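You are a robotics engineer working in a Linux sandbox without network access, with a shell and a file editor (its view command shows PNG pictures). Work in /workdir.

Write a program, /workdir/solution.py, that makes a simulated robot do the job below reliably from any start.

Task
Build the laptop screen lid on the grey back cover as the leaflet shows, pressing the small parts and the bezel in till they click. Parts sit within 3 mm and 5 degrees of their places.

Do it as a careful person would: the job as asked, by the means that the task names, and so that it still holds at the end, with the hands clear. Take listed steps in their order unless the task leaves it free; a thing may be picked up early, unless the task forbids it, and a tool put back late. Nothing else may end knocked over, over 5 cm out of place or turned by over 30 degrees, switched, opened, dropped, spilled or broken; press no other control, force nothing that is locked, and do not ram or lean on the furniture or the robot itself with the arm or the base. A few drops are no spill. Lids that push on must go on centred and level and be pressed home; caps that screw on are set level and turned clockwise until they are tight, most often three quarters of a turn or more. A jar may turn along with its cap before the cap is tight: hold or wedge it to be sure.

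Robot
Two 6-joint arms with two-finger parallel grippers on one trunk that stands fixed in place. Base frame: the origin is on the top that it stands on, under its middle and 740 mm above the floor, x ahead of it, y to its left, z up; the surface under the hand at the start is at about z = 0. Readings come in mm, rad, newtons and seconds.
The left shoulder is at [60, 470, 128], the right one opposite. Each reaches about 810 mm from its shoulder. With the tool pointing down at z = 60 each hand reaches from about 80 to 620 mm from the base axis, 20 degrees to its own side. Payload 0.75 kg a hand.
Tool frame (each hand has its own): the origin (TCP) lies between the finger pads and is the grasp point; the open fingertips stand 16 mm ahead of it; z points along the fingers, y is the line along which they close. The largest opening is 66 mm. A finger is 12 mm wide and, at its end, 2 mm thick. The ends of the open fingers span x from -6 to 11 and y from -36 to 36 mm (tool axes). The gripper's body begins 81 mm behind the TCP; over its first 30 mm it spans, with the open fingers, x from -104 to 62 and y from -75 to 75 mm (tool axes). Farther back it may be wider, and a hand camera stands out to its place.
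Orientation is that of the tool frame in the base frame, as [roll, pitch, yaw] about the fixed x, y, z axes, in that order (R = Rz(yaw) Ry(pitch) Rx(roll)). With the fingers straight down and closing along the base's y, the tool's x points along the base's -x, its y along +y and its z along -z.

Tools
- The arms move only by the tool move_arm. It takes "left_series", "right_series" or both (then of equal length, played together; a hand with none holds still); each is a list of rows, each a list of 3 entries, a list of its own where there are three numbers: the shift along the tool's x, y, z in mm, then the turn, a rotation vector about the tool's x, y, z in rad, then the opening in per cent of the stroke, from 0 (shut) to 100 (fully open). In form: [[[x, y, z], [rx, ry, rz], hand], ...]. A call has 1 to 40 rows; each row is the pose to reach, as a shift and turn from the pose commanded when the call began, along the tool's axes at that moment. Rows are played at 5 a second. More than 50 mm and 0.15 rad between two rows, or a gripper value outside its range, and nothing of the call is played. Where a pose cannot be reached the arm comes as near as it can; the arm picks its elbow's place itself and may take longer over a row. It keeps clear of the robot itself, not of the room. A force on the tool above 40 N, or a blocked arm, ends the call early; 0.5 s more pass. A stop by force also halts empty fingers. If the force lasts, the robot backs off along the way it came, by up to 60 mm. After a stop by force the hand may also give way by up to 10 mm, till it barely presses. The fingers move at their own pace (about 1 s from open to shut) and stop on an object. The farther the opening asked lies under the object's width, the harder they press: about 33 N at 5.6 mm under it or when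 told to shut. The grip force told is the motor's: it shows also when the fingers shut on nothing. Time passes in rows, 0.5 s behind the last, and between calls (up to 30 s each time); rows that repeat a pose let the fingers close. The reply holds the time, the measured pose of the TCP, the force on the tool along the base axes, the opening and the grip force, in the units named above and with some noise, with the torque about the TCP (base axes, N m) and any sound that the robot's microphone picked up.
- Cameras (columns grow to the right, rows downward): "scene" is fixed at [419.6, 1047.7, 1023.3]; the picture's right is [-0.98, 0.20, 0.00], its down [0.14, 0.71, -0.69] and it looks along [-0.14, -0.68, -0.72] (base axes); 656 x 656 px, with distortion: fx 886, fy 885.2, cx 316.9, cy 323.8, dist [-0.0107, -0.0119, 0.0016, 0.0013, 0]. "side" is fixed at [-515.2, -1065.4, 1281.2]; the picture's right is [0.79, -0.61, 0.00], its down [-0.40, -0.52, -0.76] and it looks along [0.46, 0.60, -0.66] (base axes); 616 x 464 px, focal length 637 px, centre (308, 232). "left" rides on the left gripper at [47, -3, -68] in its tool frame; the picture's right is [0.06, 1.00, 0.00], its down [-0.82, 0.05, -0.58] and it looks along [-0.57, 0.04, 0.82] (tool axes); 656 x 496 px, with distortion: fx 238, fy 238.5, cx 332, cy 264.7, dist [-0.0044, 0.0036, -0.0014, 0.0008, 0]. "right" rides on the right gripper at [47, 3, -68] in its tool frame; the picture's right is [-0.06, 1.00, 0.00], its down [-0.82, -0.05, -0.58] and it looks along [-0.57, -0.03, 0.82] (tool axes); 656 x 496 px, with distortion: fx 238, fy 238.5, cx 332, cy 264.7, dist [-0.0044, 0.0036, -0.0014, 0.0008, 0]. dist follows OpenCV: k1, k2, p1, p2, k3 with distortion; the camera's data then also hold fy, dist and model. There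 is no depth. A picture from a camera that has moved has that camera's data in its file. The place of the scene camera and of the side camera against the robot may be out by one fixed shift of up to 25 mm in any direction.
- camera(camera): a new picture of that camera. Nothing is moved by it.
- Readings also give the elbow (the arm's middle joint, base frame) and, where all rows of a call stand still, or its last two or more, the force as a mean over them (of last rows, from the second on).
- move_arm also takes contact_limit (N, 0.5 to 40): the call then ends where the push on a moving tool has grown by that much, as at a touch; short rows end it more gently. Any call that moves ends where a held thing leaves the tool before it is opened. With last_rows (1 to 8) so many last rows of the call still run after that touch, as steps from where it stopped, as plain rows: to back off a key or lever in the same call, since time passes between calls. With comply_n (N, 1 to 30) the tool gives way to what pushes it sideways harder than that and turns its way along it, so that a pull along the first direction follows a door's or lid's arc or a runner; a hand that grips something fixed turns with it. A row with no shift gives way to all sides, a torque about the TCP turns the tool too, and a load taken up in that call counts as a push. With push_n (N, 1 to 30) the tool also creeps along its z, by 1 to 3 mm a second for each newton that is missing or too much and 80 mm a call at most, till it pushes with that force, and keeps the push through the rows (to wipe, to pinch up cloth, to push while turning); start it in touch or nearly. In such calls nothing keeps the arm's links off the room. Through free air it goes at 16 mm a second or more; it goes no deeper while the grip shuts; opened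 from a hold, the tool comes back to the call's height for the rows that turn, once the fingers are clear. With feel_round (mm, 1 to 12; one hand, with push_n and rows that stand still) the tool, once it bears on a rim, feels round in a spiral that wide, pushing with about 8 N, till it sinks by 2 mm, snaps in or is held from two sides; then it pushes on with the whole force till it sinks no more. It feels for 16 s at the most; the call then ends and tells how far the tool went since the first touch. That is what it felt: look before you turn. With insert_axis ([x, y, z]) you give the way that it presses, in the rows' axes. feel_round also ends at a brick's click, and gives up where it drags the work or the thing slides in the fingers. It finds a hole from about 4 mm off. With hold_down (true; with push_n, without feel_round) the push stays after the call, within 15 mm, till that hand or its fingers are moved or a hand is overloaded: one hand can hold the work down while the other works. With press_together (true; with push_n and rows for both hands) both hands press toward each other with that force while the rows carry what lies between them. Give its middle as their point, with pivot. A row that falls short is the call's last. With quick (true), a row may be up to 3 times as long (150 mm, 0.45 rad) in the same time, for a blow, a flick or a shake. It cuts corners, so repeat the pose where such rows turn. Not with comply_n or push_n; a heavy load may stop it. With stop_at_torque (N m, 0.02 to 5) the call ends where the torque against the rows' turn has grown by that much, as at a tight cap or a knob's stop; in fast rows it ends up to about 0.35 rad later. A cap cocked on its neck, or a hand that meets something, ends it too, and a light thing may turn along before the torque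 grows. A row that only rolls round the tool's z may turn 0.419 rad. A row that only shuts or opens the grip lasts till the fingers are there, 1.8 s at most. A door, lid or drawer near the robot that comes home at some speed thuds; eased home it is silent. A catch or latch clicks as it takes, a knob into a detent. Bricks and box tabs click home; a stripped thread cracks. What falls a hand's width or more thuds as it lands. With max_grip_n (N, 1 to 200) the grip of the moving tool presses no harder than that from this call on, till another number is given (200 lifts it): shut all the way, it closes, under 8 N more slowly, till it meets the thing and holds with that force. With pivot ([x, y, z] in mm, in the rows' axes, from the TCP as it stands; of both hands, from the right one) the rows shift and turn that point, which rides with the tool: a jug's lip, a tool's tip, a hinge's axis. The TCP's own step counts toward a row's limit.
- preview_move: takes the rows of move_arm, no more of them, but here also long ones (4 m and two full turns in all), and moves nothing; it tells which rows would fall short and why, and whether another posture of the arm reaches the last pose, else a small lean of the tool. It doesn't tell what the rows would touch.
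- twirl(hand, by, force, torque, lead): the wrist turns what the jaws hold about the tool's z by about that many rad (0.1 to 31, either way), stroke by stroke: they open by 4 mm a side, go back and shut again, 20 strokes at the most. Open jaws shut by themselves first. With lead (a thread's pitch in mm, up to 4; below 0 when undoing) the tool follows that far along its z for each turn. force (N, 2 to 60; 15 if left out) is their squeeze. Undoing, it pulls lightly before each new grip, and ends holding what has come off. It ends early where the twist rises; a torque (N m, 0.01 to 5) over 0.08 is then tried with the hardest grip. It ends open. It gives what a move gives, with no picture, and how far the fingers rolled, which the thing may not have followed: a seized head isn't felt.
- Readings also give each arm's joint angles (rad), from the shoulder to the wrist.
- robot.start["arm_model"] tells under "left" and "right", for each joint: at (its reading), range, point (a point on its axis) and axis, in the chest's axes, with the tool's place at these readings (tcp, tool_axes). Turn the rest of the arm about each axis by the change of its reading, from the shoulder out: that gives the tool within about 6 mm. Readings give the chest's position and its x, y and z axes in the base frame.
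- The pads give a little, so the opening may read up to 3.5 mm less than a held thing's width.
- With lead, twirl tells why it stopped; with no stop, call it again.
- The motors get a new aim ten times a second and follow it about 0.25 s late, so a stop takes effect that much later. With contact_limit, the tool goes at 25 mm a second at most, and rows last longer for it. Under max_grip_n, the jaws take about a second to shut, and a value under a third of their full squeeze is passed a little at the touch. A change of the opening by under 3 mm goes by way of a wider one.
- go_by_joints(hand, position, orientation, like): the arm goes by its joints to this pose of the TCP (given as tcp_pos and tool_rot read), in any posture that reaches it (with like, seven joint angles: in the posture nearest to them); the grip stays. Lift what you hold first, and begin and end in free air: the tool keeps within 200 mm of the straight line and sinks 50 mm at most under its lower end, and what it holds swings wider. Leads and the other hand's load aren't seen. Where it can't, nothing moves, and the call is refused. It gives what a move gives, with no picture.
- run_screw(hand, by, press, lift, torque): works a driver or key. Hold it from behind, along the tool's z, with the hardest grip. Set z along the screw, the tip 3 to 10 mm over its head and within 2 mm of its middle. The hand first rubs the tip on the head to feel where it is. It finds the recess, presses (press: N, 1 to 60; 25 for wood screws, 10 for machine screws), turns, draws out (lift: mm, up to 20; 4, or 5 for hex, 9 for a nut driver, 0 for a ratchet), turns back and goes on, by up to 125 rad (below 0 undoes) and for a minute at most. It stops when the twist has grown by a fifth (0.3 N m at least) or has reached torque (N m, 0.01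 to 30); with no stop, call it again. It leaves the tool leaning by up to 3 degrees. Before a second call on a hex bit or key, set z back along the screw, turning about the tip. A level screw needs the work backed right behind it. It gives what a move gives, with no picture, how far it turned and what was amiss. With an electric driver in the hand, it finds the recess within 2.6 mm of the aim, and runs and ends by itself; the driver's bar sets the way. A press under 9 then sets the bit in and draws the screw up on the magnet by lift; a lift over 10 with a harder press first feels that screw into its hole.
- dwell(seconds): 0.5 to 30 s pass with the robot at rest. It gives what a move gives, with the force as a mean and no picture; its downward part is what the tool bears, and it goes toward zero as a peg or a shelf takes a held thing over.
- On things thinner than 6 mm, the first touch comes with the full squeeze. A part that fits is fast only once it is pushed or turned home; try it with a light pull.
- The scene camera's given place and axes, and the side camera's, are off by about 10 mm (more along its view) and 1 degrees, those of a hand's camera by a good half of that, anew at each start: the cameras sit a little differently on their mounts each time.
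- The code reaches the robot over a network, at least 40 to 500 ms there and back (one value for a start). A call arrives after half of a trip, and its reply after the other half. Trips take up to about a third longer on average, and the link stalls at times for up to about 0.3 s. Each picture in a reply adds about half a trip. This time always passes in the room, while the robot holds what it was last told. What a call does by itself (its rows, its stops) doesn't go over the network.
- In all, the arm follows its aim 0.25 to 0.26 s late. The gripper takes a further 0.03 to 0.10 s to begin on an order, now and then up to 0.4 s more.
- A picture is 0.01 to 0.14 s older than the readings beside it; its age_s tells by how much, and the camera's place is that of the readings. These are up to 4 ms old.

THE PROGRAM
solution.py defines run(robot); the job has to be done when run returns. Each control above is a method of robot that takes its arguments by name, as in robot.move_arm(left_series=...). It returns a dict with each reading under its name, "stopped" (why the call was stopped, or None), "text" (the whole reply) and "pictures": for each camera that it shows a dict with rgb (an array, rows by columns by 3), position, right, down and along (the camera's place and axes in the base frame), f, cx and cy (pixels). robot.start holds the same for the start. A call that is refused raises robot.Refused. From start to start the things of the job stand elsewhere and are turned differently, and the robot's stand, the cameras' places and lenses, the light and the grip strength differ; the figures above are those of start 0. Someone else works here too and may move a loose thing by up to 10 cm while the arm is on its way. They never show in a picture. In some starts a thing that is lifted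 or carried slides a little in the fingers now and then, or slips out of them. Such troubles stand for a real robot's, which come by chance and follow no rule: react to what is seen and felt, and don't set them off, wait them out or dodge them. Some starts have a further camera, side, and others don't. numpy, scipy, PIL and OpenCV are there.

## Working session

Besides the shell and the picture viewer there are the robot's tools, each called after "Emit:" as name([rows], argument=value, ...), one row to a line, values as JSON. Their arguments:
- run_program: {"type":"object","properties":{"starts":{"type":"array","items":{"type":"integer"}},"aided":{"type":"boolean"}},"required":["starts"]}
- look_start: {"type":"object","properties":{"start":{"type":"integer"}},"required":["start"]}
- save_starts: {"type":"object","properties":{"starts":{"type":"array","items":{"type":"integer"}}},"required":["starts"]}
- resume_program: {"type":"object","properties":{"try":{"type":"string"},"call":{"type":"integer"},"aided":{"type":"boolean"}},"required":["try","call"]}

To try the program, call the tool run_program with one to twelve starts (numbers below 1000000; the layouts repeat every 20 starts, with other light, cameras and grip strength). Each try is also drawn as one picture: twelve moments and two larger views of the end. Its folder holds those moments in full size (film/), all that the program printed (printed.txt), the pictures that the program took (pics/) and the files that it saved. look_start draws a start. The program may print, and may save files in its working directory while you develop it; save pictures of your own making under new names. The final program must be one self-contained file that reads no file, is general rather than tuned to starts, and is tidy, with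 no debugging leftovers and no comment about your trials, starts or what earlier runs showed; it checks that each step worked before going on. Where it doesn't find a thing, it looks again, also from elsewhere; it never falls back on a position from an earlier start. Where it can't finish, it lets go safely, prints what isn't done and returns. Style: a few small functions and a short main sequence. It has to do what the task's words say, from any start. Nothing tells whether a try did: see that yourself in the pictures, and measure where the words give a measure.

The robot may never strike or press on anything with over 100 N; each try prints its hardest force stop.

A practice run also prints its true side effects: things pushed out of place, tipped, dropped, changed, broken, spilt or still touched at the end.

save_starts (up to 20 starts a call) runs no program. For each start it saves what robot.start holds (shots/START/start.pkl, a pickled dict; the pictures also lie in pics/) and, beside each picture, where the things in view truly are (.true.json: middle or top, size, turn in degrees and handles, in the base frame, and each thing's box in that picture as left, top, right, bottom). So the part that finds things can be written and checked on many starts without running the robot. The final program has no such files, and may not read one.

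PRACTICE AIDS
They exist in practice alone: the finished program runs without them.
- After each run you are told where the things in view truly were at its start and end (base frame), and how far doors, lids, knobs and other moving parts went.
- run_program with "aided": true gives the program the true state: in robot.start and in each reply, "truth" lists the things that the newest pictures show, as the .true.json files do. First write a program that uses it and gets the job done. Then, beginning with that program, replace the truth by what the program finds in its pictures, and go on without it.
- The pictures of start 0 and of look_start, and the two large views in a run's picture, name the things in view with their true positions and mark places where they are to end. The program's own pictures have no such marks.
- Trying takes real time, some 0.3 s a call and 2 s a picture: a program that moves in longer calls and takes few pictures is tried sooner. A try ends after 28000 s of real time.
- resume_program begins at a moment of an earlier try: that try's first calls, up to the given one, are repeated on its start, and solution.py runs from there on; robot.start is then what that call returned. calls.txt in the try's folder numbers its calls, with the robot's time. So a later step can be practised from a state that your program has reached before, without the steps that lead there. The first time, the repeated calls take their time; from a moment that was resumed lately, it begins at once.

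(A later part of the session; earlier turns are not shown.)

```bash
cd /workdir && cat src/00_head.py src/10_geometry.py src/25_view.py src/30_fit.py src/35_things.py
```

```text
"""Builds the laptop screen lid on the grey back cover, in the order of the leaflet.

Everything is measured with the hand cameras, by laying box models of the things on the edges in the
pictures. Lengths are in mm, angles in rad and poses are 4 x 4 matrices. Each thing has its own frame
with z = 0 at its underside, turned as it lies in the finished lid: x away from the robot, y to the left.
"""
import collections
import functools
import itertools
import re

import cv2
import numpy as np
from scipy.spatial.distance import cdist
from scipy.spatial.transform import Rotation
# ---------------------------------------------------------------- geometry

inv = np.linalg.inv
norm = np.linalg.norm
rad = np.radians
UP = np.array([0., 0., 1.])


def rot(vector):
    return cv2.Rodrigues(np.array(vector, float))[0]


def rot_vector(matrix):
    return Rotation.from_matrix(matrix[:3, :3]).as_rotvec()


def rot_x(angle):
    return rot([angle, 0, 0])


def rot_y(angle):
    return rot([0, angle, 0])


def rot_z(angle):
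    return rot([0, 0, angle])


def pose(place=(0, 0, 0), turn=None):
    result = np.eye(4)
    result[:3, 3] = place
    if turn is not None:
        result[:3, :3] = turn
    return result


def flat(x, y, z, yaw=0.):
    return pose((x, y, z), rot_z(yaw))


def carry(frame, points):
    return np.asarray(points, float) @ frame[:3, :3].T + frame[:3, 3]


def nudge(step, pivot):
    """The motion that turns by step[3:] about the pivot and shifts by step[:3]."""
    turn = rot(step[3:])
    return pose(pivot + step[:3] - turn @ pivot, turn)


def difference(goal, now):
    """The step that nudges the pose now, about its own origin, to the goal."""
    return np.r_[goal[:3, 3] - now[:3, 3], rot_vector(goal[:3, :3] @ now[:3, :3].T)]


def yaw_of(frame):
    return np.arctan2(frame[1, 0] - frame[0, 1], frame[0, 0] + frame[1, 1])


def tilt_of(frame):
    return np.arccos(np.clip(frame[2, 2], -1, 1))


def wrap(angle, period=2 * np.pi):
    return (angle + period / 2) % period - period / 2


def spread_of(across, up, tilt, yaw):
    """The covariance of a pose that may be off by so much."""
    return np.diag(np.square([across, across, up, tilt, tilt, yaw]))
# ---------------------------------------------------------------- pictures

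class View:
    """A picture, the pose of its camera and a mask of the pixels that the fingers leave free."""

    def __init__(self, picture, camera):
        self.rgb, self.camera = picture['rgb'], camera
        self.focal = np.array([picture['f'], picture.get('fy', picture['f'])], float)
        self.centre = np.array([picture['cx'], picture['cy']], float)
        self.distortion = np.array(picture.get('dist', np.zeros(5)), float)
        self.smooth = cv2.GaussianBlur(self.rgb.astype('f4'), (0, 0), .7)
        self.grain = 1.2 * np.median(norm(self.smooth[::5, 2::4] - self.smooth[::5, :-2:4], axis=2))
        self.free = np.zeros(self.rgb.shape[:2], 'u1')
        self.free[3:-3, 3:-3] = 1

    def project(self, points):
        seen = (points - self.camera[:3, 3]) @ self.camera[:3, :3]
        x, y = (np.clip(seen[..., axis] / np.maximum(seen[..., 2], 1e-3), -4, 4) for axis in (0, 1))
        k1, k2, p1, p2, k3 = self.distortion
        r = np.minimum(x * x + y * y, 4)
        bulge = 1 + r * (k1 + r * (k2 + r * k3)) + 2 * (p1 * y + p2 * x)
        return np.stack([x * bulge + p2 * r, y * bulge + p1 * r], -1) * self.focal + self.centre

    def rays(self, pixels):
        if not len(pixels):
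            return np.zeros((0, 3))
        plain = cv2.undistortPoints(((pixels - self.centre) / self.focal)[:, None], np.eye(3), self.distortion)
        return np.c_[plain[:, 0], np.ones(len(plain))] @ self.camera[:3, :3].T

    def shows(self, points):
        pixels = np.clip(self.project(points).round().astype(int), 0, np.array(self.free.shape[::-1]) - 1)
        return self.free[pixels[..., 1], pixels[..., 0]] > 0

    def edge_normals(self, points, along):
        """Where edge points show, the direction across the edge there and the pixels to the next point."""
        pixels = self.project(points)
        tangents = self.project(points + along) - pixels
        lengths = norm(tangents, axis=1) + 1e-9
        return pixels, np.c_[tangents[:, 1], -tangents[:, 0]] / lengths[:, None], lengths

    def edge_slopes(self, points, normals):
        """How many pixels each point moves across its edge for a mm along the three axes."""
        seen = (points - self.camera[:3, 3]) @ self.camera[:3, :3]
        slopes = np.c_[normals, -(normals * seen[:, :2]).sum(1) / seen[:, 2]] * (self.focal[0] / seen[:, 2:])
        return slopes @ self.camera[:3, :3].T
# ---------------------------------------------------------------- fitting box models to pictures

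class Shape:
    """A rigid thing made of boxes (x0, x1, y0, y1, z0, z1, colour), with points along their edges.

    The boxes in rounded stand for round parts: they hide things but have no edges. The rings
    (x, y, z, radius) are round holes in top faces.
    """

    def __init__(self, boxes, spacing=1., rounded=(), rings=()):
        every = list(boxes) + list(rounded)
        self.low = np.array([[min(b[0:2]), min(b[2:4]), min(b[4:6])] for b in every], 'f4')
        self.high = np.array([[max(b[0:2]), max(b[2:4]), max(b[4:6])] for b in every], 'f4')
        self.colours = np.array([b[6] for b in every], float)
        self.size = (self.high.max(0) - self.low.min(0)).astype(float)
        edges = []
        for low, high in zip(self.low[:len(boxes)], self.high):
            for side in itertools.product((-1, 0, 1), repeat=3):
                if side.count(0) == 1:
                    along = np.array(side) == 0
                    count = int(((high - low) @ along - 1) / spacing)
                    middle = (low + high + (high - low) * side) / 2
                    edges.append([(middle + (k - (count - 1) / 2) * spacing * along, along * spacing, side)
                                  for k in range(count)])
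        for (*centre, radius), quarter in itertools.product(rings, range(4)):
            turns = [rot_z(np.pi / 2 * (quarter + k / 3)) for k in range(3)]
            edges.append([(centre + turn[:, 0] * radius, turn[:, 1] * radius / 2, UP) for turn in turns])
        self.points, self.along, self.sides = np.array(sum(edges, []), float).transpose(1, 0, 2)
        self.edge_numbers = np.repeat(np.arange(len(edges)), [len(edge) for edge in edges])

    def cast(self, eye, rays):
        """For rays in the shape's frame: the distance to the first box, its index and its face's axis."""
        scale = 1 / np.where(abs(rays) < 1e-9, 1e-9, rays).astype('f4')
        enter, leave = [], []
        for axis in range(3):
            a = np.outer(scale[:, axis], self.low[:, axis] - np.float32(eye[axis]))
            b = np.outer(scale[:, axis], self.high[:, axis] - np.float32(eye[axis]))
            enter.append(np.minimum(a, b))
            leave.append(np.maximum(a, b))
        near = np.maximum.reduce(enter)
        near[(near > np.minimum.reduce(leave)) | (near < 0)] = np.inf
        every, box = np.arange(len(rays)), near.argmin(1)
        return near[every, box], box, np.argmax([e[every, box] for e in enter], 0)

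    def distances(self, points, axes=3):
        """How far the points are from the shape; with two axes, as seen from above."""
        points = points[:, None, :axes]
        beyond = np.maximum(np.maximum(self.low[:, :axes] - points, points - self.high[:, :axes]), 0)
        return np.sqrt((beyond * beyond).sum(2).min(1))


def trace(bodies, eye, rays):
    """What each ray meets among the (shape, pose) bodies: distance, colour (-1: nothing), face axis."""
    distance, colour, face = np.full(len(rays), np.inf), np.full((len(rays), 3), -1.), np.full(len(rays), 2)
    for shape, frame in bodies:
        far, box, axis = shape.cast(carry(inv(frame), eye), rays @ frame[:3, :3])
        nearer = far < distance
        distance[nearer], colour[nearer], face[nearer] = far[nearer], shape.colours[box[nearer]], axis[nearer]
    return distance, colour, face


Edges = collections.namedtuple('Edges', 'points along colour_steps weights numbers')


def visible_edges(view, bodies, others=()):
    """The edge points of the bodies that should show in the view, among the other bodies."""
    eye = view.camera[:3, 3]
    parts = []
    for index, (shape, frame) in enumerate(bodies):
        facing = ((carry(inv(frame), eye) - shape.points) * shape.sides > 0).any(1)
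        parts.append((carry(frame, shape.points[facing]), shape.along[facing] @ frame[:3, :3].T,
                      shape.edge_numbers[facing] * len(bodies) + index, abs(shape.sides[facing]).sum(1) == 1))
    points, along, numbers, ring = map(np.concatenate, zip(*parts))
    scene = list(bodies) + list(others)
    keep = view.shows(points)
    keep[keep] = trace(scene, eye, points[keep] - eye)[0] > .997
    points, along, numbers, ring = points[keep], along[keep], numbers[keep], ring[keep]
    pixels, normals, lengths = view.edge_normals(points, along)
    _, before, face_before = trace(scene, eye, view.rays(pixels - 1.2 * normals))
    _, after, face_after = trace(scene, eye, view.rays(pixels + 1.2 * normals))
    unlike = (before != after).any(1) | ring
    step = after * np.where(face_after == 2, 1, .7)[:, None] - before * np.where(face_before == 2, 1, .7)[:, None]
    step[~unlike | (before[:, 0] < 0) | (after[:, 0] < 0) | (norm(step, axis=1) < 40)] = 0
    weights = np.minimum(lengths / 3, 1) * np.where(unlike, 1, .4)
    keep = unlike | (face_before != face_after)
    return Edges(points[keep], along[keep], step[keep], weights[keep], numbers[keep])


def edge_candidates(view, pixels, normals, steps, reach):
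    """The strongest edges across each point, within reach pixels: their offsets and strengths (0 to 1)."""
    offsets = np.arange(-reach - 1.5, reach + 1.6, .5)
    where = (pixels[:, None] + offsets[None, :, None] * normals[:, None]).astype('f4')
    profile = cv2.remap(view.smooth, where, None, cv2.INTER_LINEAR)
    free = cv2.remap(view.free, where, None, cv2.INTER_NEAREST)
    change = profile[:, 4:] - profile[:, :-4]
    size = norm(change, axis=2)
    agrees = np.einsum('nsc,nc->ns', change, steps) >= .2 * size * norm(steps, axis=1)[:, None]
    a, b, c = size[:, :-2], size[:, 1:-1], size[:, 2:]
    contrast = np.maximum(b - view.grain, 0) / (profile[:, 3:-3].mean(2) + 25)
    strength = contrast ** 2 / (contrast ** 2 + .01) * ((b > a) & (b >= c) & agrees[:, 1:-1]) * free[:, 3:-3]
    exact = offsets[3:-3] + np.clip(.25 * (a - c) / np.minimum(a - 2 * b + c, -1e-6), -.5, .5)
    best = np.argsort(-strength, 1)[:, :5]
    return np.take_along_axis(exact, best, 1), np.take_along_axis(strength, best, 1)


Fit = collections.namedtuple('Fit', 'motion score support spread')


def fit_edges(view, edges_after, pivot, spread, reaches, step):
    """The motion, from step on, that lays a model's edges, as edges_after(motion) gives them, on the picture's.

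    A spread is the covariance of a motion (3 shifts, 3 turns about the pivot). The score is the share
    of the edge points that were found, the support their number.
    """
    prior = inv(spread)
    for reach in reaches:
        motion = nudge(step, pivot)
        edges = edges_after(motion)
        if len(edges.points) < 6:
            return Fit(np.eye(4), 0., 0., spread)
        pixels, normals, _ = view.edge_normals(edges.points, edges.along)
        offsets, strengths = edge_candidates(view, pixels, normals, edges.colour_steps, reach)
        at_rest = carry(inv(motion), edges.points)
        for blur in np.geomspace(reach / 2, max(reach / 7, .55), 8):
            points = carry(nudge(step, pivot), at_rest)
            misses = offsets - ((view.project(points) - pixels) * normals).sum(1)[:, None]
            likely = strengths * np.exp(-.5 * (misses / blur) ** 2)
            total = likely.sum(1) + 1e-12
            trust = edges.weights * total / (total + .1)
            # The points of one edge share its error, so a long edge counts for little more than a short one.
            trust /= (1 + np.bincount(edges.numbers, trust)[edges.numbers] / (10 * blur ** 2)) * (blur ** 2 + .5)
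            slopes = view.edge_slopes(points, normals)
            jacobian = np.c_[slopes, np.cross(points - pivot - step[:3], slopes)]
            information = jacobian.T @ (jacobian * trust[:, None]) + prior
            pull = jacobian.T @ (trust * (likely * misses).sum(1) / total) - prior @ step
            change = np.linalg.solve(information, pull)
            step = np.r_[step[:3] + change[:3], rot_vector(rot(change[3:]) @ rot(step[3:]))]
    support = edges.weights @ (strengths * np.exp(-.5 * (misses / .8) ** 2)).max(1)
    return Fit(nudge(step, pivot), support / edges.weights.sum(), support, inv(information))


def best_fit(view, edges_after, pivot, spread, tries=1, reaches=(12, 6, 3)):
    """The best of several fits: the first half start anywhere in the spread, the others near the best so far."""
    def step_of(fit):
        return difference(fit.motion @ pose(pivot), pose(pivot))

    def merit(fit):
        return fit.score - .004 * step_of(fit) @ inv(spread) @ step_of(fit)

    dice = np.random.default_rng(0)
    best = fit_edges(view, edges_after, pivot, spread, reaches, np.zeros(6))
    for number in range(1, tries):
        step = np.linalg.cholesky(spread) @ dice.normal(size=6)
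        fit = fit_edges(view, edges_after, pivot, spread, reaches, step / 2 + step_of(best) if number > tries / 2 else step)
        if merit(fit) > merit(best) + .01 and fit.support > best.support * .7:
            best = fit
    return best


def fit_bodies(view, bodies, others, pivot, spread, tries=1, reaches=(12, 6, 3)):
    """The common motion of the (shape, pose) bodies that lays them on the picture."""
    def edges_after(motion):
        return visible_edges(view, [(shape, motion @ frame) for shape, frame in bodies], others)
    return best_fit(view, edges_after, pivot, spread, tries, reaches)


class Thing:
    """A thing's pose, the covariance of that pose and how clearly it was recognised. It serves as a body."""

    def __init__(self, kind, frame, spread=spread_of(3, 1, .01, .05), clarity=1.):
        self.kind, self.shape, self.pose, self.spread, self.clarity = kind, SHAPES[kind], frame, spread, clarity

    def __iter__(self):
        return iter((self.shape, self.pose))

    @property
    def place(self):
        return self.pose[:3, 3]

    def points(self, count=40):
        return carry(self.pose, self.shape.points[::max(len(self.shape.points) // count, 1)])

    def gaps(self, points):
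        """How far the points lie from it, as seen from above."""
        return self.shape.distances(carry(inv(self.pose), points), 2)

    def spans(self, points, margin):
        """Whether the points lie within its outer bounds, as seen from above."""
        points = carry(inv(self.pose), points)
        return ((points > self.shape.low.min(0) - margin) & (points < self.shape.high.max(0) + margin))[:, :2].all(1)

    def loosen(self, spread, pivot):
        """Allows for a further motion about the pivot with that covariance."""
        effect = np.eye(6)
        effect[:3, 3:] = np.cross(np.eye(3), pivot - self.place)
        self.spread = self.spread + effect @ spread @ effect.T

    def measure(self, view, others, tries=2, reaches=(12, 6, 3), least=.4):
        """Fits it to the view, and takes the new pose if the fit scores at least that much."""
        fit = fit_bodies(view, [self], [body for body in others if body is not self], self.place, self.spread, tries, reaches)
        #> before = self.pose
        if fit.score >= least:
            self.pose, self.spread = fit.motion @ self.pose, fit.spread
        #> if least: note_measure(self, view, fit, before)
        return fit
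# ---------------------------------------------------------------- the things of the job

BEIGE, GREY, FOIL, FOAM, MAT = (180, 175, 170), (80, 80, 92), (170, 170, 175), (45, 45, 50), (75, 110, 145)
BLACK, GLASS, SILVER, CREAM = (35, 35, 38), (20, 20, 24), (160, 160, 165), (190, 185, 170)
COPPER, GOLD, RED, PINK = (205, 125, 60), (170, 135, 50), (175, 45, 45), (205, 85, 125)
GREEN, BLUE, WHITE = (35, 95, 65), (30, 80, 150), (205, 205, 210)
STEEL = (-2, -2, -2)  # mirrors its surroundings, so it may show in any colour
FLOOR = 9.  # the inside of the cover, above the table
BOTH = (1, -1)

# length, width, height and the seats (x, y, z) on the cover
SMALL_PARTS = {
    'aerial': (36, 9, 6, [(91.4, 85.3, FLOOR), (91.4, -85.3, FLOOR)]),
    'microphone': (16, 9, 6, [(91.4, 46.1, FLOOR)]),
    'webcam': (54, 9, 6, [(91.4, 0, FLOOR)]),
    'catch': (12, 9, 6, [(91.4, -46.1, FLOOR)]),
    'clip': (18, 12, 7, [(-88.6, 55, FLOOR), (-88.6, -55, FLOOR)]),
    'cap': (30, 13, 8, [(-110.2, 112, FLOOR + 3), (-110.2, -112, FLOOR + 3)]),
    'bumper': (16, 7, 8, [(90, 126, FLOOR + 5), (90, -126, FLOOR + 5)]),
}


def nest_boxes():
    boxes = [(-113.2, 113.2, -155.7, 155.7, .7, 5.7, BEIGE)]
    for s in BOTH:
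        boxes += [(s * 104.7, s * 109.5, -65.2, 65.2, 5.7, 9.5, BEIGE),
                  (-46.3, 46.3, s * 147.2, s * 151.9, 5.7, 9.5, BEIGE)]
    return boxes


def cover_boxes():
    def raised(x0, x1, y0, y1, height, colour=GREY):
        return x0, x1, y0, y1, FLOOR, FLOOR + height, colour
    boxes = [(-102.5, 102.5, -145, 145, 5.7, FLOOR, GREY), raised(-50, 60, -85, 85, .2, FOIL),
             raised(99.5, 102.5, -145, 145, 2), raised(-102.5, -99.5, -104, 104, 2)]
    for s in BOTH:
        boxes += [raised(x, x + 12, s * 91, s * 102, 1.2, COPPER) for x in (-30, 30)]
        boxes += [raised(x, x + 24.8, s * 107.6, s * 128.4, 1.2, FOAM) for x in (-67.3, 47.7)]
        boxes += [raised(-89.9, -87.3, s * y - 1.3, s * y + 1.3, 5, GOLD) for y in (100.2, 124.2)]
        boxes += [raised(-102.5, 102.5, s * 142, s * 145, 2), raised(-102.5, -99.5, s * 120, s * 145, 2),
                  raised(82.8, 84.8, s * 105, s * 119, 5.2), raised(-76.4, -77.8, s * 71, s * 85, 5.2),
                  raised(30, 54, s * 134.6, s * 137, 5.2)]
    for length, width, _, seats in SMALL_PARTS.values():
        a, b = width / 2 + 1.35, length / 2 + 1.35
        for (x, y, z), s in itertools.product(seats, BOTH):
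            if z == FLOOR:
                boxes += [raised(x + s * a, x + s * (a + .7), y - b + 1, y + b - 1, 1.9),
                          raised(x - a + 1, x + a - 1, y + s * b, y + s * (b + .7), 1.9)]
    return boxes


def hinge_shape(s):
    """The left (s = 1) or right hinge, with its origin between the two holes."""
    return Shape([(-7.9, 7.9, -s * 19.8, s * 27.8, 0, 1.7, STEEL), (-18, -7.9, -6, 6, 0, 1, STEEL),
                  (-36, -23, -11, 11, 0, .8, STEEL), (7.9, 105.5, s * 24, s * 27.8, 0, 5.2, STEEL)], 1.5,
                 rounded=[(-25, -16, -13, 13, .5, 8.5, STEEL)], rings=[(0, 12, 1.7, 2.4), (0, -12, 1.7, 2.4)])


def panel_shape():
    return Shape([(-79, 79, -134, 134, 0, 2.9, SILVER), (-69.3, 76.3, -131, 131, 2.9, 3, GLASS),
                  (-79, -69.3, -110.5, 110.5, 2.9, 3, CREAM)]
                 + [(-9, 15, s * 84.5, s * 86.1, 3, 22, BLUE) for s in BOTH], 2.5)


def bezel_shape():
    boxes = [(-102.5, -69.8, -145, 145, 8.4, 9, BLACK), (75.8, 102.5, -117.7, 117.7, 8.4, 9, BLACK)]
    for s in BOTH:
        boxes += [(-69.8, 75.8, s * 128.8, s * 145, 8.4, 9, BLACK), (75.8, 102.5, s * 134.3, s * 145, 8.4, 9, BLACK),
                  (75.8, 86.1, s * 117.7, s * 134.3, 8.4, 9, BLACK), (93.8, 102.5, s * 117.7, s * 134.3, 8.4, 9, BLACK),
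                  (s * 101, s * 102.5, -145, 145, 2.8, 8.4, BLACK), (-102.5, 102.5, s * 143.5, s * 145, 2.8, 8.4, BLACK)]
    return Shape(boxes, 2.5)


def small_shape(kind, colour, *marks):
    """A small part, with marks (x0, x1, y0, y1, colour) on its top."""
    length, width, height, _ = SMALL_PARTS[kind]
    return Shape([(-width / 2, width / 2, -length / 2, length / 2, 0, height, colour)]
                 + [(*mark[:4], height, height + .05, mark[4]) for mark in marks])


SHAPES = {
    'nest': Shape(nest_boxes() + cover_boxes(), 3.5),
    'tapes and pads': Shape([box for box in cover_boxes() if box[6] in (COPPER, FOAM)], 3.5),
    'left hinge': hinge_shape(1), 'right hinge': hinge_shape(-1), 'panel': panel_shape(), 'bezel': bezel_shape(),
    'aerial': small_shape('aerial', BLACK, (-3.8, 3.8, -16.7, 16.7, COPPER)),
    'webcam': small_shape('webcam', GREEN, (-3, 3, 10, 22, FOIL), (-3, 3, -22, -10, FOIL), (-4, 4, -4, 4, FOAM)),
    'microphone': small_shape('microphone', PINK), 'catch': small_shape('catch', GOLD),
    'clip': small_shape('clip', WHITE), 'cap': small_shape('cap', BLACK), 'bumper': small_shape('bumper', RED),
    'long bar': Shape([(-7.5, 7.5, -110, 110, 0, 12, BEIGE)], 2.5),
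    'short bar': Shape([(-7.5, 7.5, -60, 60, 0, 12, BEIGE)], 2.5),
    'leaflet': Shape([(0, 328, -210, 210, -3, 0, WHITE)], 6),
    'mat': Shape([(-140, 140, -200, 200, -1, 0, MAT)], 100),
}
```

```bash
cd /workdir && cat src/40_kinematics.py src/42_room.py src/45_arm.py
```

```text
# ---------------------------------------------------------------- the arm's build and its calibration

SIDES = {'left': 1, 'right': -1}
UPPER_ARM, ELBOW_OFFSET, FOREARM, HAND = np.hypot(59.55, 300), np.arctan2(59.55, 300), 300., 199.75
REACH = 600.6  # of the wrist, from the shoulder
LOWEST = np.array([-2.9, -1.7, .47, -1.5, .25, -2.97])
HIGHEST = np.array([2.9, 1.17, 2.95, 1.5, 2.14, 2.97])
# The tips' frame in the tool's: between the fingertips, z up the fingers, the camera on the side of -x.
TIPS = pose((2, 0, 16), np.diag([-1., 1., -1.]))
WRIST = carry(inv(TIPS), (0, 0, -HAND))
# Straight edges in a finger's outline, and convex pieces that cover it (tool frame, y from its pad).
FINGER_EDGES = np.array([[(15.9, 21.5, -29.4), (7.1, .9, 16.5)], [(7.1, -.2, 16.5), (-3.05, -.2, 16.4)],
                         [(-3.05, -.2, 16.4), (-27.4, 6.5, -49.8)], [(6.75, 4.95, -33.5), (8.7, 5.9, -43.5)],
                         [(11.2, 6.1, -45.5), (16.8, 6.7, -51.4)], [(9.9, 7.15, -54.85), (16.5, 7.15, -54.8)]])
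FINGER_PIECES = [
    [(7.6, -.4, 16.7), (7.6, 1.4, 16.7), (-3.6, -.4, 16.7), (19.5, 28, -44), (19, 5, -44), (-30, 6, -56), (-30, 28, -56)],
    [(x, y, z) for y in (6, 22.5) for x, z in ((18, -39), (25, -48), (27.5, -53), (26, -59), (20, -62), (-25, -62))],
    [(x, y, z) for y in (5, 22.5) for x in (21, -25) for z in (-58, -72)]]


def joint_frames(shoulder, joints):
    """The axes of the six joints, a point on each, and the pose of the tool."""
    waist = rot_z(joints[0])
    forearm = waist @ rot_y(joints[1] + joints[2])
    wrist = forearm @ rot_z(joints[3])
    hand = wrist @ rot_y(joints[4]) @ rot_z(joints[5])
    elbow_at = shoulder + UPPER_ARM * (waist @ rot_y(joints[1] + ELBOW_OFFSET))[:, 2]
    wrist_at = elbow_at + FOREARM * forearm[:, 2]
    axes = np.array([UP, waist[:, 1], waist[:, 1], forearm[:, 2], wrist[:, 1], hand[:, 2]])
    return axes, np.array([shoulder, shoulder, elbow_at] + [wrist_at] * 3), pose(wrist_at + HAND * hand[:, 2], hand)


def tool_pose(shoulder, joints):
    return joint_frames(shoulder, joints)[2]


def joint_angles(shoulder, tool):
    """The joint angles for a pose of the tool; beyond its reach the arm is stretched toward it, at its height."""
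    wrist = tool[:3, 3] - HAND * tool[:3, 2] - shoulder
    height = np.clip(wrist[2], -REACH, REACH)
    out = np.clip(norm(wrist[:2]), 10, np.sqrt(REACH ** 2 - height ** 2))
    waist, slope, far = np.arctan2(wrist[1], wrist[0]), np.arctan2(out, height), np.hypot(out, height)
    upper = slope - np.arccos((UPPER_ARM ** 2 + far ** 2 - FOREARM ** 2) / (2 * UPPER_ARM * far)) - ELBOW_OFFSET
    fore = slope + np.arccos((FOREARM ** 2 + far ** 2 - UPPER_ARM ** 2) / (2 * FOREARM * far))
    hand = rot_y(-fore) @ rot_z(-waist) @ tool[:3, :3]
    return np.array([waist, upper, fore - upper, np.arctan2(hand[1, 2], hand[0, 2]),
                     np.arccos(np.clip(hand[2, 2], -1, 1)), np.arctan2(hand[2, 1], -hand[2, 0])])


def joint_effects(shoulder, joints, point):
    """How a point that rides on the hand shifts, and the hand turns, with each joint (6 x 6)."""
    axes, places, _ = joint_frames(shoulder, joints)
    return np.vstack([np.cross(axes, point - places).T, axes.T])


def finger_edges(opening, motion):
    ends = np.vstack([((FINGER_EDGES + [0, opening / 2, 0]) * [1, s, 1])[:, ::s] for s in BOTH])
    spans = ends[:, 1] - ends[:, 0]
    points = (ends[:, :1] + np.linspace(.1, .9, 16)[:, None] * spans[:, None]).reshape(-1, 3)
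    return Edges(carry(motion, points), np.repeat(spans / 20, 16, 0) @ motion[:3, :3].T, -np.ones(points.shape),
                 np.ones(len(points)), np.repeat(np.arange(len(ends)), 16))


def find_mount(pictures, told, opening):
    """The camera's pose in the tips' frame, from the fingers' outline in the mean of some pictures."""
    view = View({**pictures[0], 'rgb': np.mean([p['rgb'] for p in pictures], 0)}, told)
    fit = best_fit(view, lambda motion: finger_edges(opening, motion), told[:3, 3], spread_of(8, 8, .012, .012),
                   120, (30, 15, 8, 4))
    return inv(fit.motion @ TIPS) @ told


class Calibration:
    """Where the fingertips truly are at given readings: the joints, the base and the hand are each a little off."""

    LIKELY = np.array([.025, .012, .015, .05, .05, .05, 15, 15, 4, 2, 2, 1.5, .012, .012, .012])

    def __init__(self, shoulder):
        self.shoulder, self.errors, self.samples = shoulder, np.zeros(15), []

    def hand(self):
        return TIPS @ pose(self.errors[9:12], rot(self.errors[12:]))

    def tips(self, joints):
        return tool_pose(self.shoulder + self.errors[6:9], joints + self.errors[:6]) @ self.hand()

    def joints(self, tips):
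        return joint_angles(self.shoulder + self.errors[6:9], tips @ inv(self.hand())) - self.errors[:6]

    def effects(self, joints, point):
        return joint_effects(self.shoulder + self.errors[6:9], joints + self.errors[:6], point)

    def learn(self, joints, tips, spread):
        """Takes in a pose of the tips, seen with that covariance, and fits the errors anew."""
        play = self.effects(joints, tips[:3, 3]) * [.003, .001, .0015, .005, .004, .003]
        spread = spread + play @ play.T + np.diag(np.square([.4, .4, .4, .002, .002, .002]))
        self.samples = [s for s in self.samples if norm(s[0] - joints) > .1] + [(joints, tips, inv(spread))]
        for _ in range(4 if len(self.samples) < 12 else 1):
            information, pull = np.diag(self.LIKELY ** -2), -self.errors * self.LIKELY ** -2
            for angles, seen, weight in self.samples:
                model = self.tips(angles)
                miss = difference(seen, model)
                slopes = np.hstack([self.effects(angles, model[:3, 3]), np.eye(6, 3), np.kron(np.eye(2), model[:3, :3])])
                weighted = slopes.T @ weight / np.sqrt(1 + miss @ weight @ miss / 12)
                information, pull = information + weighted @ slopes, pull + weighted @ miss
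            self.errors = self.errors + np.linalg.solve(information, pull)
# ---------------------------------------------------------------- the room that the robot takes up

def rod(start, end, radius):
    """Balls (x, y, z, radius) along a line."""
    count = int(norm(np.subtract(end, start)) / radius) + 2
    return np.c_[np.linspace(start, end, count), np.full(count, radius)]


def carry_balls(frame, balls):
    return np.c_[carry(frame, balls[:, :3]), balls[:, 3]]


@functools.lru_cache(None)
def finger_balls(opening):
    """Balls that fill the fingers, in the tips' frame."""
    balls = []
    for z, s in itertools.product((.9, 3, 6, 10, 15, 22, 31, 43), BOTH):
        radius = .75 + .16 * z
        balls += [(x, s * (opening / 2 + .1 * z + radius), z, radius)
                  for x in np.linspace(radius - 5 - .2 * z, 5 + .37 * z - radius, 5)]
    return np.array(balls)


HAND_BALLS = np.vstack([rod((x, -58, 114), (x, 58, 114), 20) for x in (-18, 18)] + [
    rod((2, -40, 68), (2, 40, 68), 24), rod((-52, 0, 98), (-45, 0, 125), 25), rod((45, 0, 124), (82, 0, 124), 28),
    rod((45, 0, 142), (70, 0, 142), 26), rod((0, 0, 160), (0, 0, 216), 45)])
MAST_BALLS = np.vstack([rod((0, 0, 0), (0, 0, 65), 50), rod((0, 0, 90), (-220, 0, 520), 25)])


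def link_balls(shoulder, joints):
    """Balls that fill the forearm and the upper arm."""
    places = joint_frames(shoulder, joints)[1]
    return np.vstack([rod((places[1] + places[2]) / 2, places[2], 42), rod(places[2], places[3], 36)])


def base_balls(shoulder):
    foot = shoulder * [1, 1, 0]
    rim = [[*(foot + rot_z(angle) @ [95, 0, 0]), 25] for angle in np.arange(0, 6.28, .26)]
    return np.vstack([rod(foot, shoulder - 20 * UP, 75), rod(foot, foot - [150, 0, 0], 68), rim])


def gap_to_bodies(balls, bodies):
    """The least distance from the balls to the (shape, pose) bodies."""
    return min([(shape.distances(carry(inv(frame), balls[:, :3])) - balls[:, 3]).min() for shape, frame in bodies],
               default=np.inf)


def gap_to_balls(balls, others):
    return (cdist(balls[:, :3], others[:, :3]) - balls[:, 3:] - others[:, 3]).min()
# ---------------------------------------------------------------- driving the soft arms

WIDEST = 66.
STIFFNESS = np.array([78, 135, 190, 70, 54, 30]) * 1e3  # N mm a rad
JOINT_CHOICES = [np.array(choice) for choice in itertools.product((False, True), repeat=6) if any(choice)]


class Trouble(Exception):
    """A step did not work as it should."""


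class Arm:
    """One arm. Poses are those of its fingertips, as the calibration and the last look tell them."""

    def __init__(self, robot, side, sounds):
        self.robot, self.side, self.sign, self.sounds = robot, side, SIDES[side], sounds
        self.shoulder = np.add(robot.start['chest position'], robot.start['arm_model'][side]['point'][1]).round()
        self.calibration = Calibration(self.shoulder)
        self.local = np.zeros(6)  # what the last look found beyond the calibration
        self.bias = np.zeros(6)  # what the joints' aims need beyond their known sag
        self.opening = WIDEST
        self.read(robot.start)
        self.commanded = self.tool
        picture = robot.start['pictures'][side]
        axes = Rotation.from_matrix(np.array([picture['right'], picture['down'], picture['along']]).T).as_matrix()
        self.mount = inv(self.tool @ TIPS) @ pose(picture['position'], axes)

    def read(self, reply):
        turn = Rotation.from_euler('xyz', reply[self.side + '_tool_rot']).as_matrix()
        self.tool = pose(reply[self.side + '_tcp_pos'], turn)
        self.joints = joint_angles(self.shoulder, self.tool)
        self.width, self.reply = reply[self.side + '_width'], reply
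        self.listen(reply)

    def listen(self, reply):
        for heard in re.findall('heard: (.*)', reply['text']):
            self.sounds.update(re.findall('[a-z]+', heard))

    def tips(self, joints=None):
        model = self.calibration.tips(self.joints if joints is None else joints)
        return nudge(self.local, model[:3, 3]) @ model

    def joints_for(self, tips):
        return self.calibration.joints(nudge(-self.local, tips[:3, 3]) @ tips)

    def reaches(self, tips, margin=0.):
        joints = self.joints_for(tips)
        return bool(np.all((joints > LOWEST + margin) & (joints < HIGHEST - margin)))

    def correct(self, tips):
        """Takes this as the true pose of the tips, till they travel elsewhere."""
        self.local = difference(tips, self.calibration.tips(self.joints))

    def snapshot(self):
        reply = self.robot.camera(camera=self.side)
        self.listen(reply)
        return reply['pictures'][self.side]

    def view(self, picture=None, joints=None):
        view = View(picture or self.snapshot(), self.tips(joints) @ self.mount)
        tool = view.camera @ inv(TIPS @ self.mount)
        for piece, s in itertools.product(FINGER_PIECES, BOTH):
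            corners = view.project(carry(tool, np.add(piece, [0, self.width / 2, 0]) * [1, s, 1]))
            cv2.fillConvexPoly(view.free, cv2.convexHull(corners.round().astype('i4')), 0)
        view.free = cv2.erode(view.free, np.ones((5, 5), 'u1'))
        return view

    def aim(self, joints, heading=0.):
        """The command that leaves the joints at these angles when they come there with that heading."""
        forearm = np.sin(joints[1] + joints[2])
        lever = np.sin(joints[1] + ELBOW_OFFSET) + forearm / 2
        sag = np.array([0, 17 * lever, 11 * forearm, 0, 0, 0])
        friction = np.array([6, 6.5 + 6 * max(lever, 0), 8, 3.5, 3.5, 5])
        return joints + self.bias + (friction * heading - sag) / 1e3

    def play(self, aims, **options):
        """Sends the joints' aims as rows, with more rows between those that lie too far apart."""
        poses = [self.commanded]
        for aim in aims:
            last, step = poses[-1], difference(tool_pose(self.shoulder, aim), poses[-1])
            count = int(max(norm(step[:3]) / 48, norm(step[3:]) / .145)) + 1
            poses += [nudge(step * (k + 1) / count, last[:3, 3]) @ last for k in range(count)]
        for first in range(1, len(poses), 40):
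            batch = poses[first:first + 40]
            steps = [inv(self.commanded) @ goal for goal in batch]
            rows = [[s[:3, 3].tolist(), rot_vector(s).tolist(), 100 * self.opening / WIDEST] for s in steps]
            self.read(self.robot.move_arm(**{self.side + '_series': rows}, **options))
            self.commanded = batch[-1]
            if self.reply['stopped'] or 'out of reach' in self.reply['text']:
                self.commanded = self.tool
                raise Trouble(f'the {self.side} arm was stopped: {self.reply["stopped"] or "out of reach"}')

    def resync(self):
        """Makes the commanded pose a known one. The hand has to be in free air."""
        goal = tool_pose(self.shoulder, self.aim(self.joints))
        self.read(self.robot.go_by_joints(
            hand=self.side, position=goal[:3, 3].tolist(), like=list(self.reply[self.side + '_joint angles']),
            orientation=Rotation.from_matrix(goal[:3, :3]).as_euler('xyz').tolist()))
        self.commanded, self.bias = goal, np.zeros(6)

    def follow(self, path, pace=1.):
        """Moves through a list of joint angles, starting and stopping softly."""
        path = np.vstack([self.joints, np.clip(path, LOWEST, HIGHEST)])
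        tools = [tool_pose(self.shoulder, joints) for joints in path]
        steps = [difference(b, a) for a, b in zip(tools, tools[1:])]
        marks = np.cumsum([0] + [max(norm(s[:3]) / 45, norm(s[3:]) / .14, 1e-6) / pace for s in steps])
        count = int(marks[-1]) + 4
        speeds = np.minimum(np.minimum(np.arange(count) + 1, np.arange(count)[::-1] * .8 + .4) / 2.4, 1)
        stops = np.cumsum(speeds) / speeds.sum() * marks[-1]
        rows = np.array([np.interp(np.r_[0, stops], marks, joint) for joint in path.T]).T
        aims, heading = [], np.zeros(6)
        for before, joints in zip(rows, rows[1:]):
            heading = np.clip(heading + (joints - before) / .002, -1, 1)
            aims.append(self.aim(joints, heading))
        self.play(aims + [aims[-1], self.aim(path[-1])])

    def line(self, start, goal):
        """Joint angles along the straight way between two poses of the tips."""
        step = difference(goal, start)
        count = int(norm(step[:3]) / 15) + 1
        return [self.joints_for(nudge(step * (k + 1) / count, start[:3, 3]) @ start) for k in range(count)]

    def swing(self, start, goal, radius=None):
        """Joint angles for a swing round the shoulder, with the wrist drawn to that radius on the way if one is given."""
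        ends = []
        for tips in (start, goal):
            wrist, yaw = carry(tips, WRIST) - self.shoulder, yaw_of(tips)
            bearing = np.arctan2(wrist[1], wrist[0])
            ends.append([norm(wrist[:2]), bearing, tips[2, 3], wrap(yaw - bearing), *rot_vector(rot_z(-yaw) @ tips[:3, :3])])
        corners = [ends[0]] + [[radius or end[0]] + end[1:] for end in ends] + [ends[1]]
        path = []
        for a, b in zip(corners, corners[1:]):
            count = int(norm(np.subtract(b, a) * [1, 500, 1, 120, 200, 200, 0]) / 25) + 2
            for out, bearing, height, roll, *lean in np.linspace(a, b, count)[1:]:
                turn = rot_z(bearing + roll) @ rot(lean)
                place = self.shoulder + rot_z(bearing)[:, 0] * out - turn @ WRIST
                path.append(self.joints_for(pose((*place[:2], height), turn)))
        return path

    def outward(self, radius, bearing, height, roll=0.):
        """A pose of the tips, pointing down. Its bearing from the shoulder counts away from the robot's middle."""
        return flat(*self.shoulder[:2], 0, self.sign * bearing) @ flat(radius, 0, height, self.sign * roll)

    def glide(self, goal, pace=.5):
        self.follow(self.line(self.tips(), goal), pace)

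    def settle(self, goal, tolerance, tries, above=0., at=np.eye(4)):
        """Nudges the arm till the frame at, which rides on the tips, is within the tolerances of the goal,
        or that far above it on the arc along which the shoulder lets it down. Tells whether it got there.

        Each joint that is moved stops a little off, so as few and as short levers are moved as will do.
        """
        for remaining in range(tries, -1, -1):
            now = self.tips() @ at
            effects = self.calibration.effects(self.joints, now[:3, 3])
            arc, weights = effects[:, 1] / -effects[2, 1], np.eye(6)
            weights[:, 2] += arc * [1, 1, 0, 1, 1, 1] * (above > 0)
            weights /= np.array(tolerance)[:, None]
            miss, effects = weights @ (difference(goal, now) - above * arc), weights @ effects
            if abs(miss).max() < 1 or not remaining:
                return abs(miss).max() < 1
            options = []
            for choice in JOINT_CHOICES:
                step = np.zeros(6)
                step[choice] = np.linalg.lstsq(effects[:, choice], miss, rcond=None)[0]
                options.append((norm(miss - effects @ step) ** 2 + norm(effects[:, choice] * .001) ** 2, tuple(step)))
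            step = np.array(min(options)[1])
            wanted = self.joints + step
            self.play([self.aim(wanted, np.sign(step))] * 2 + [self.aim(wanted)])
            #> DBG.log.append((self.side, wanted, step, self.joints, self.bias.copy()))
            self.bias = .95 * self.bias + np.clip(.2 * (wanted - self.joints), -.003, .003)

    def press(self, depth, force):
        """Lets the shoulder sink by depth and then bears down with about that force."""
        tips = self.tips()[:3, 3]
        effects = self.calibration.effects(self.joints, tips)
        shoulder = np.eye(6)[1]
        sunk = [self.aim(self.joints + shoulder * share * depth / -effects[2, 1], shoulder) for share in (.3, .7, 1)]
        self.play(sunk + [sunk[-1] - share * force * effects[2] / STIFFNESS for share in (.2, .5, 1, 1)])

    def relax(self):
        self.play([self.aim(self.joints)] * 2)

    def grip(self, opening):
        self.opening = float(np.clip(opening, 0, WIDEST))
        still = [[[0, 0, 0], [0, 0, 0], 100 * self.opening / WIDEST]] * 2
        self.read(self.robot.move_arm(**{self.side + '_series': still}))
        if self.reply['stopped']:
            self.commanded = self.tool
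```

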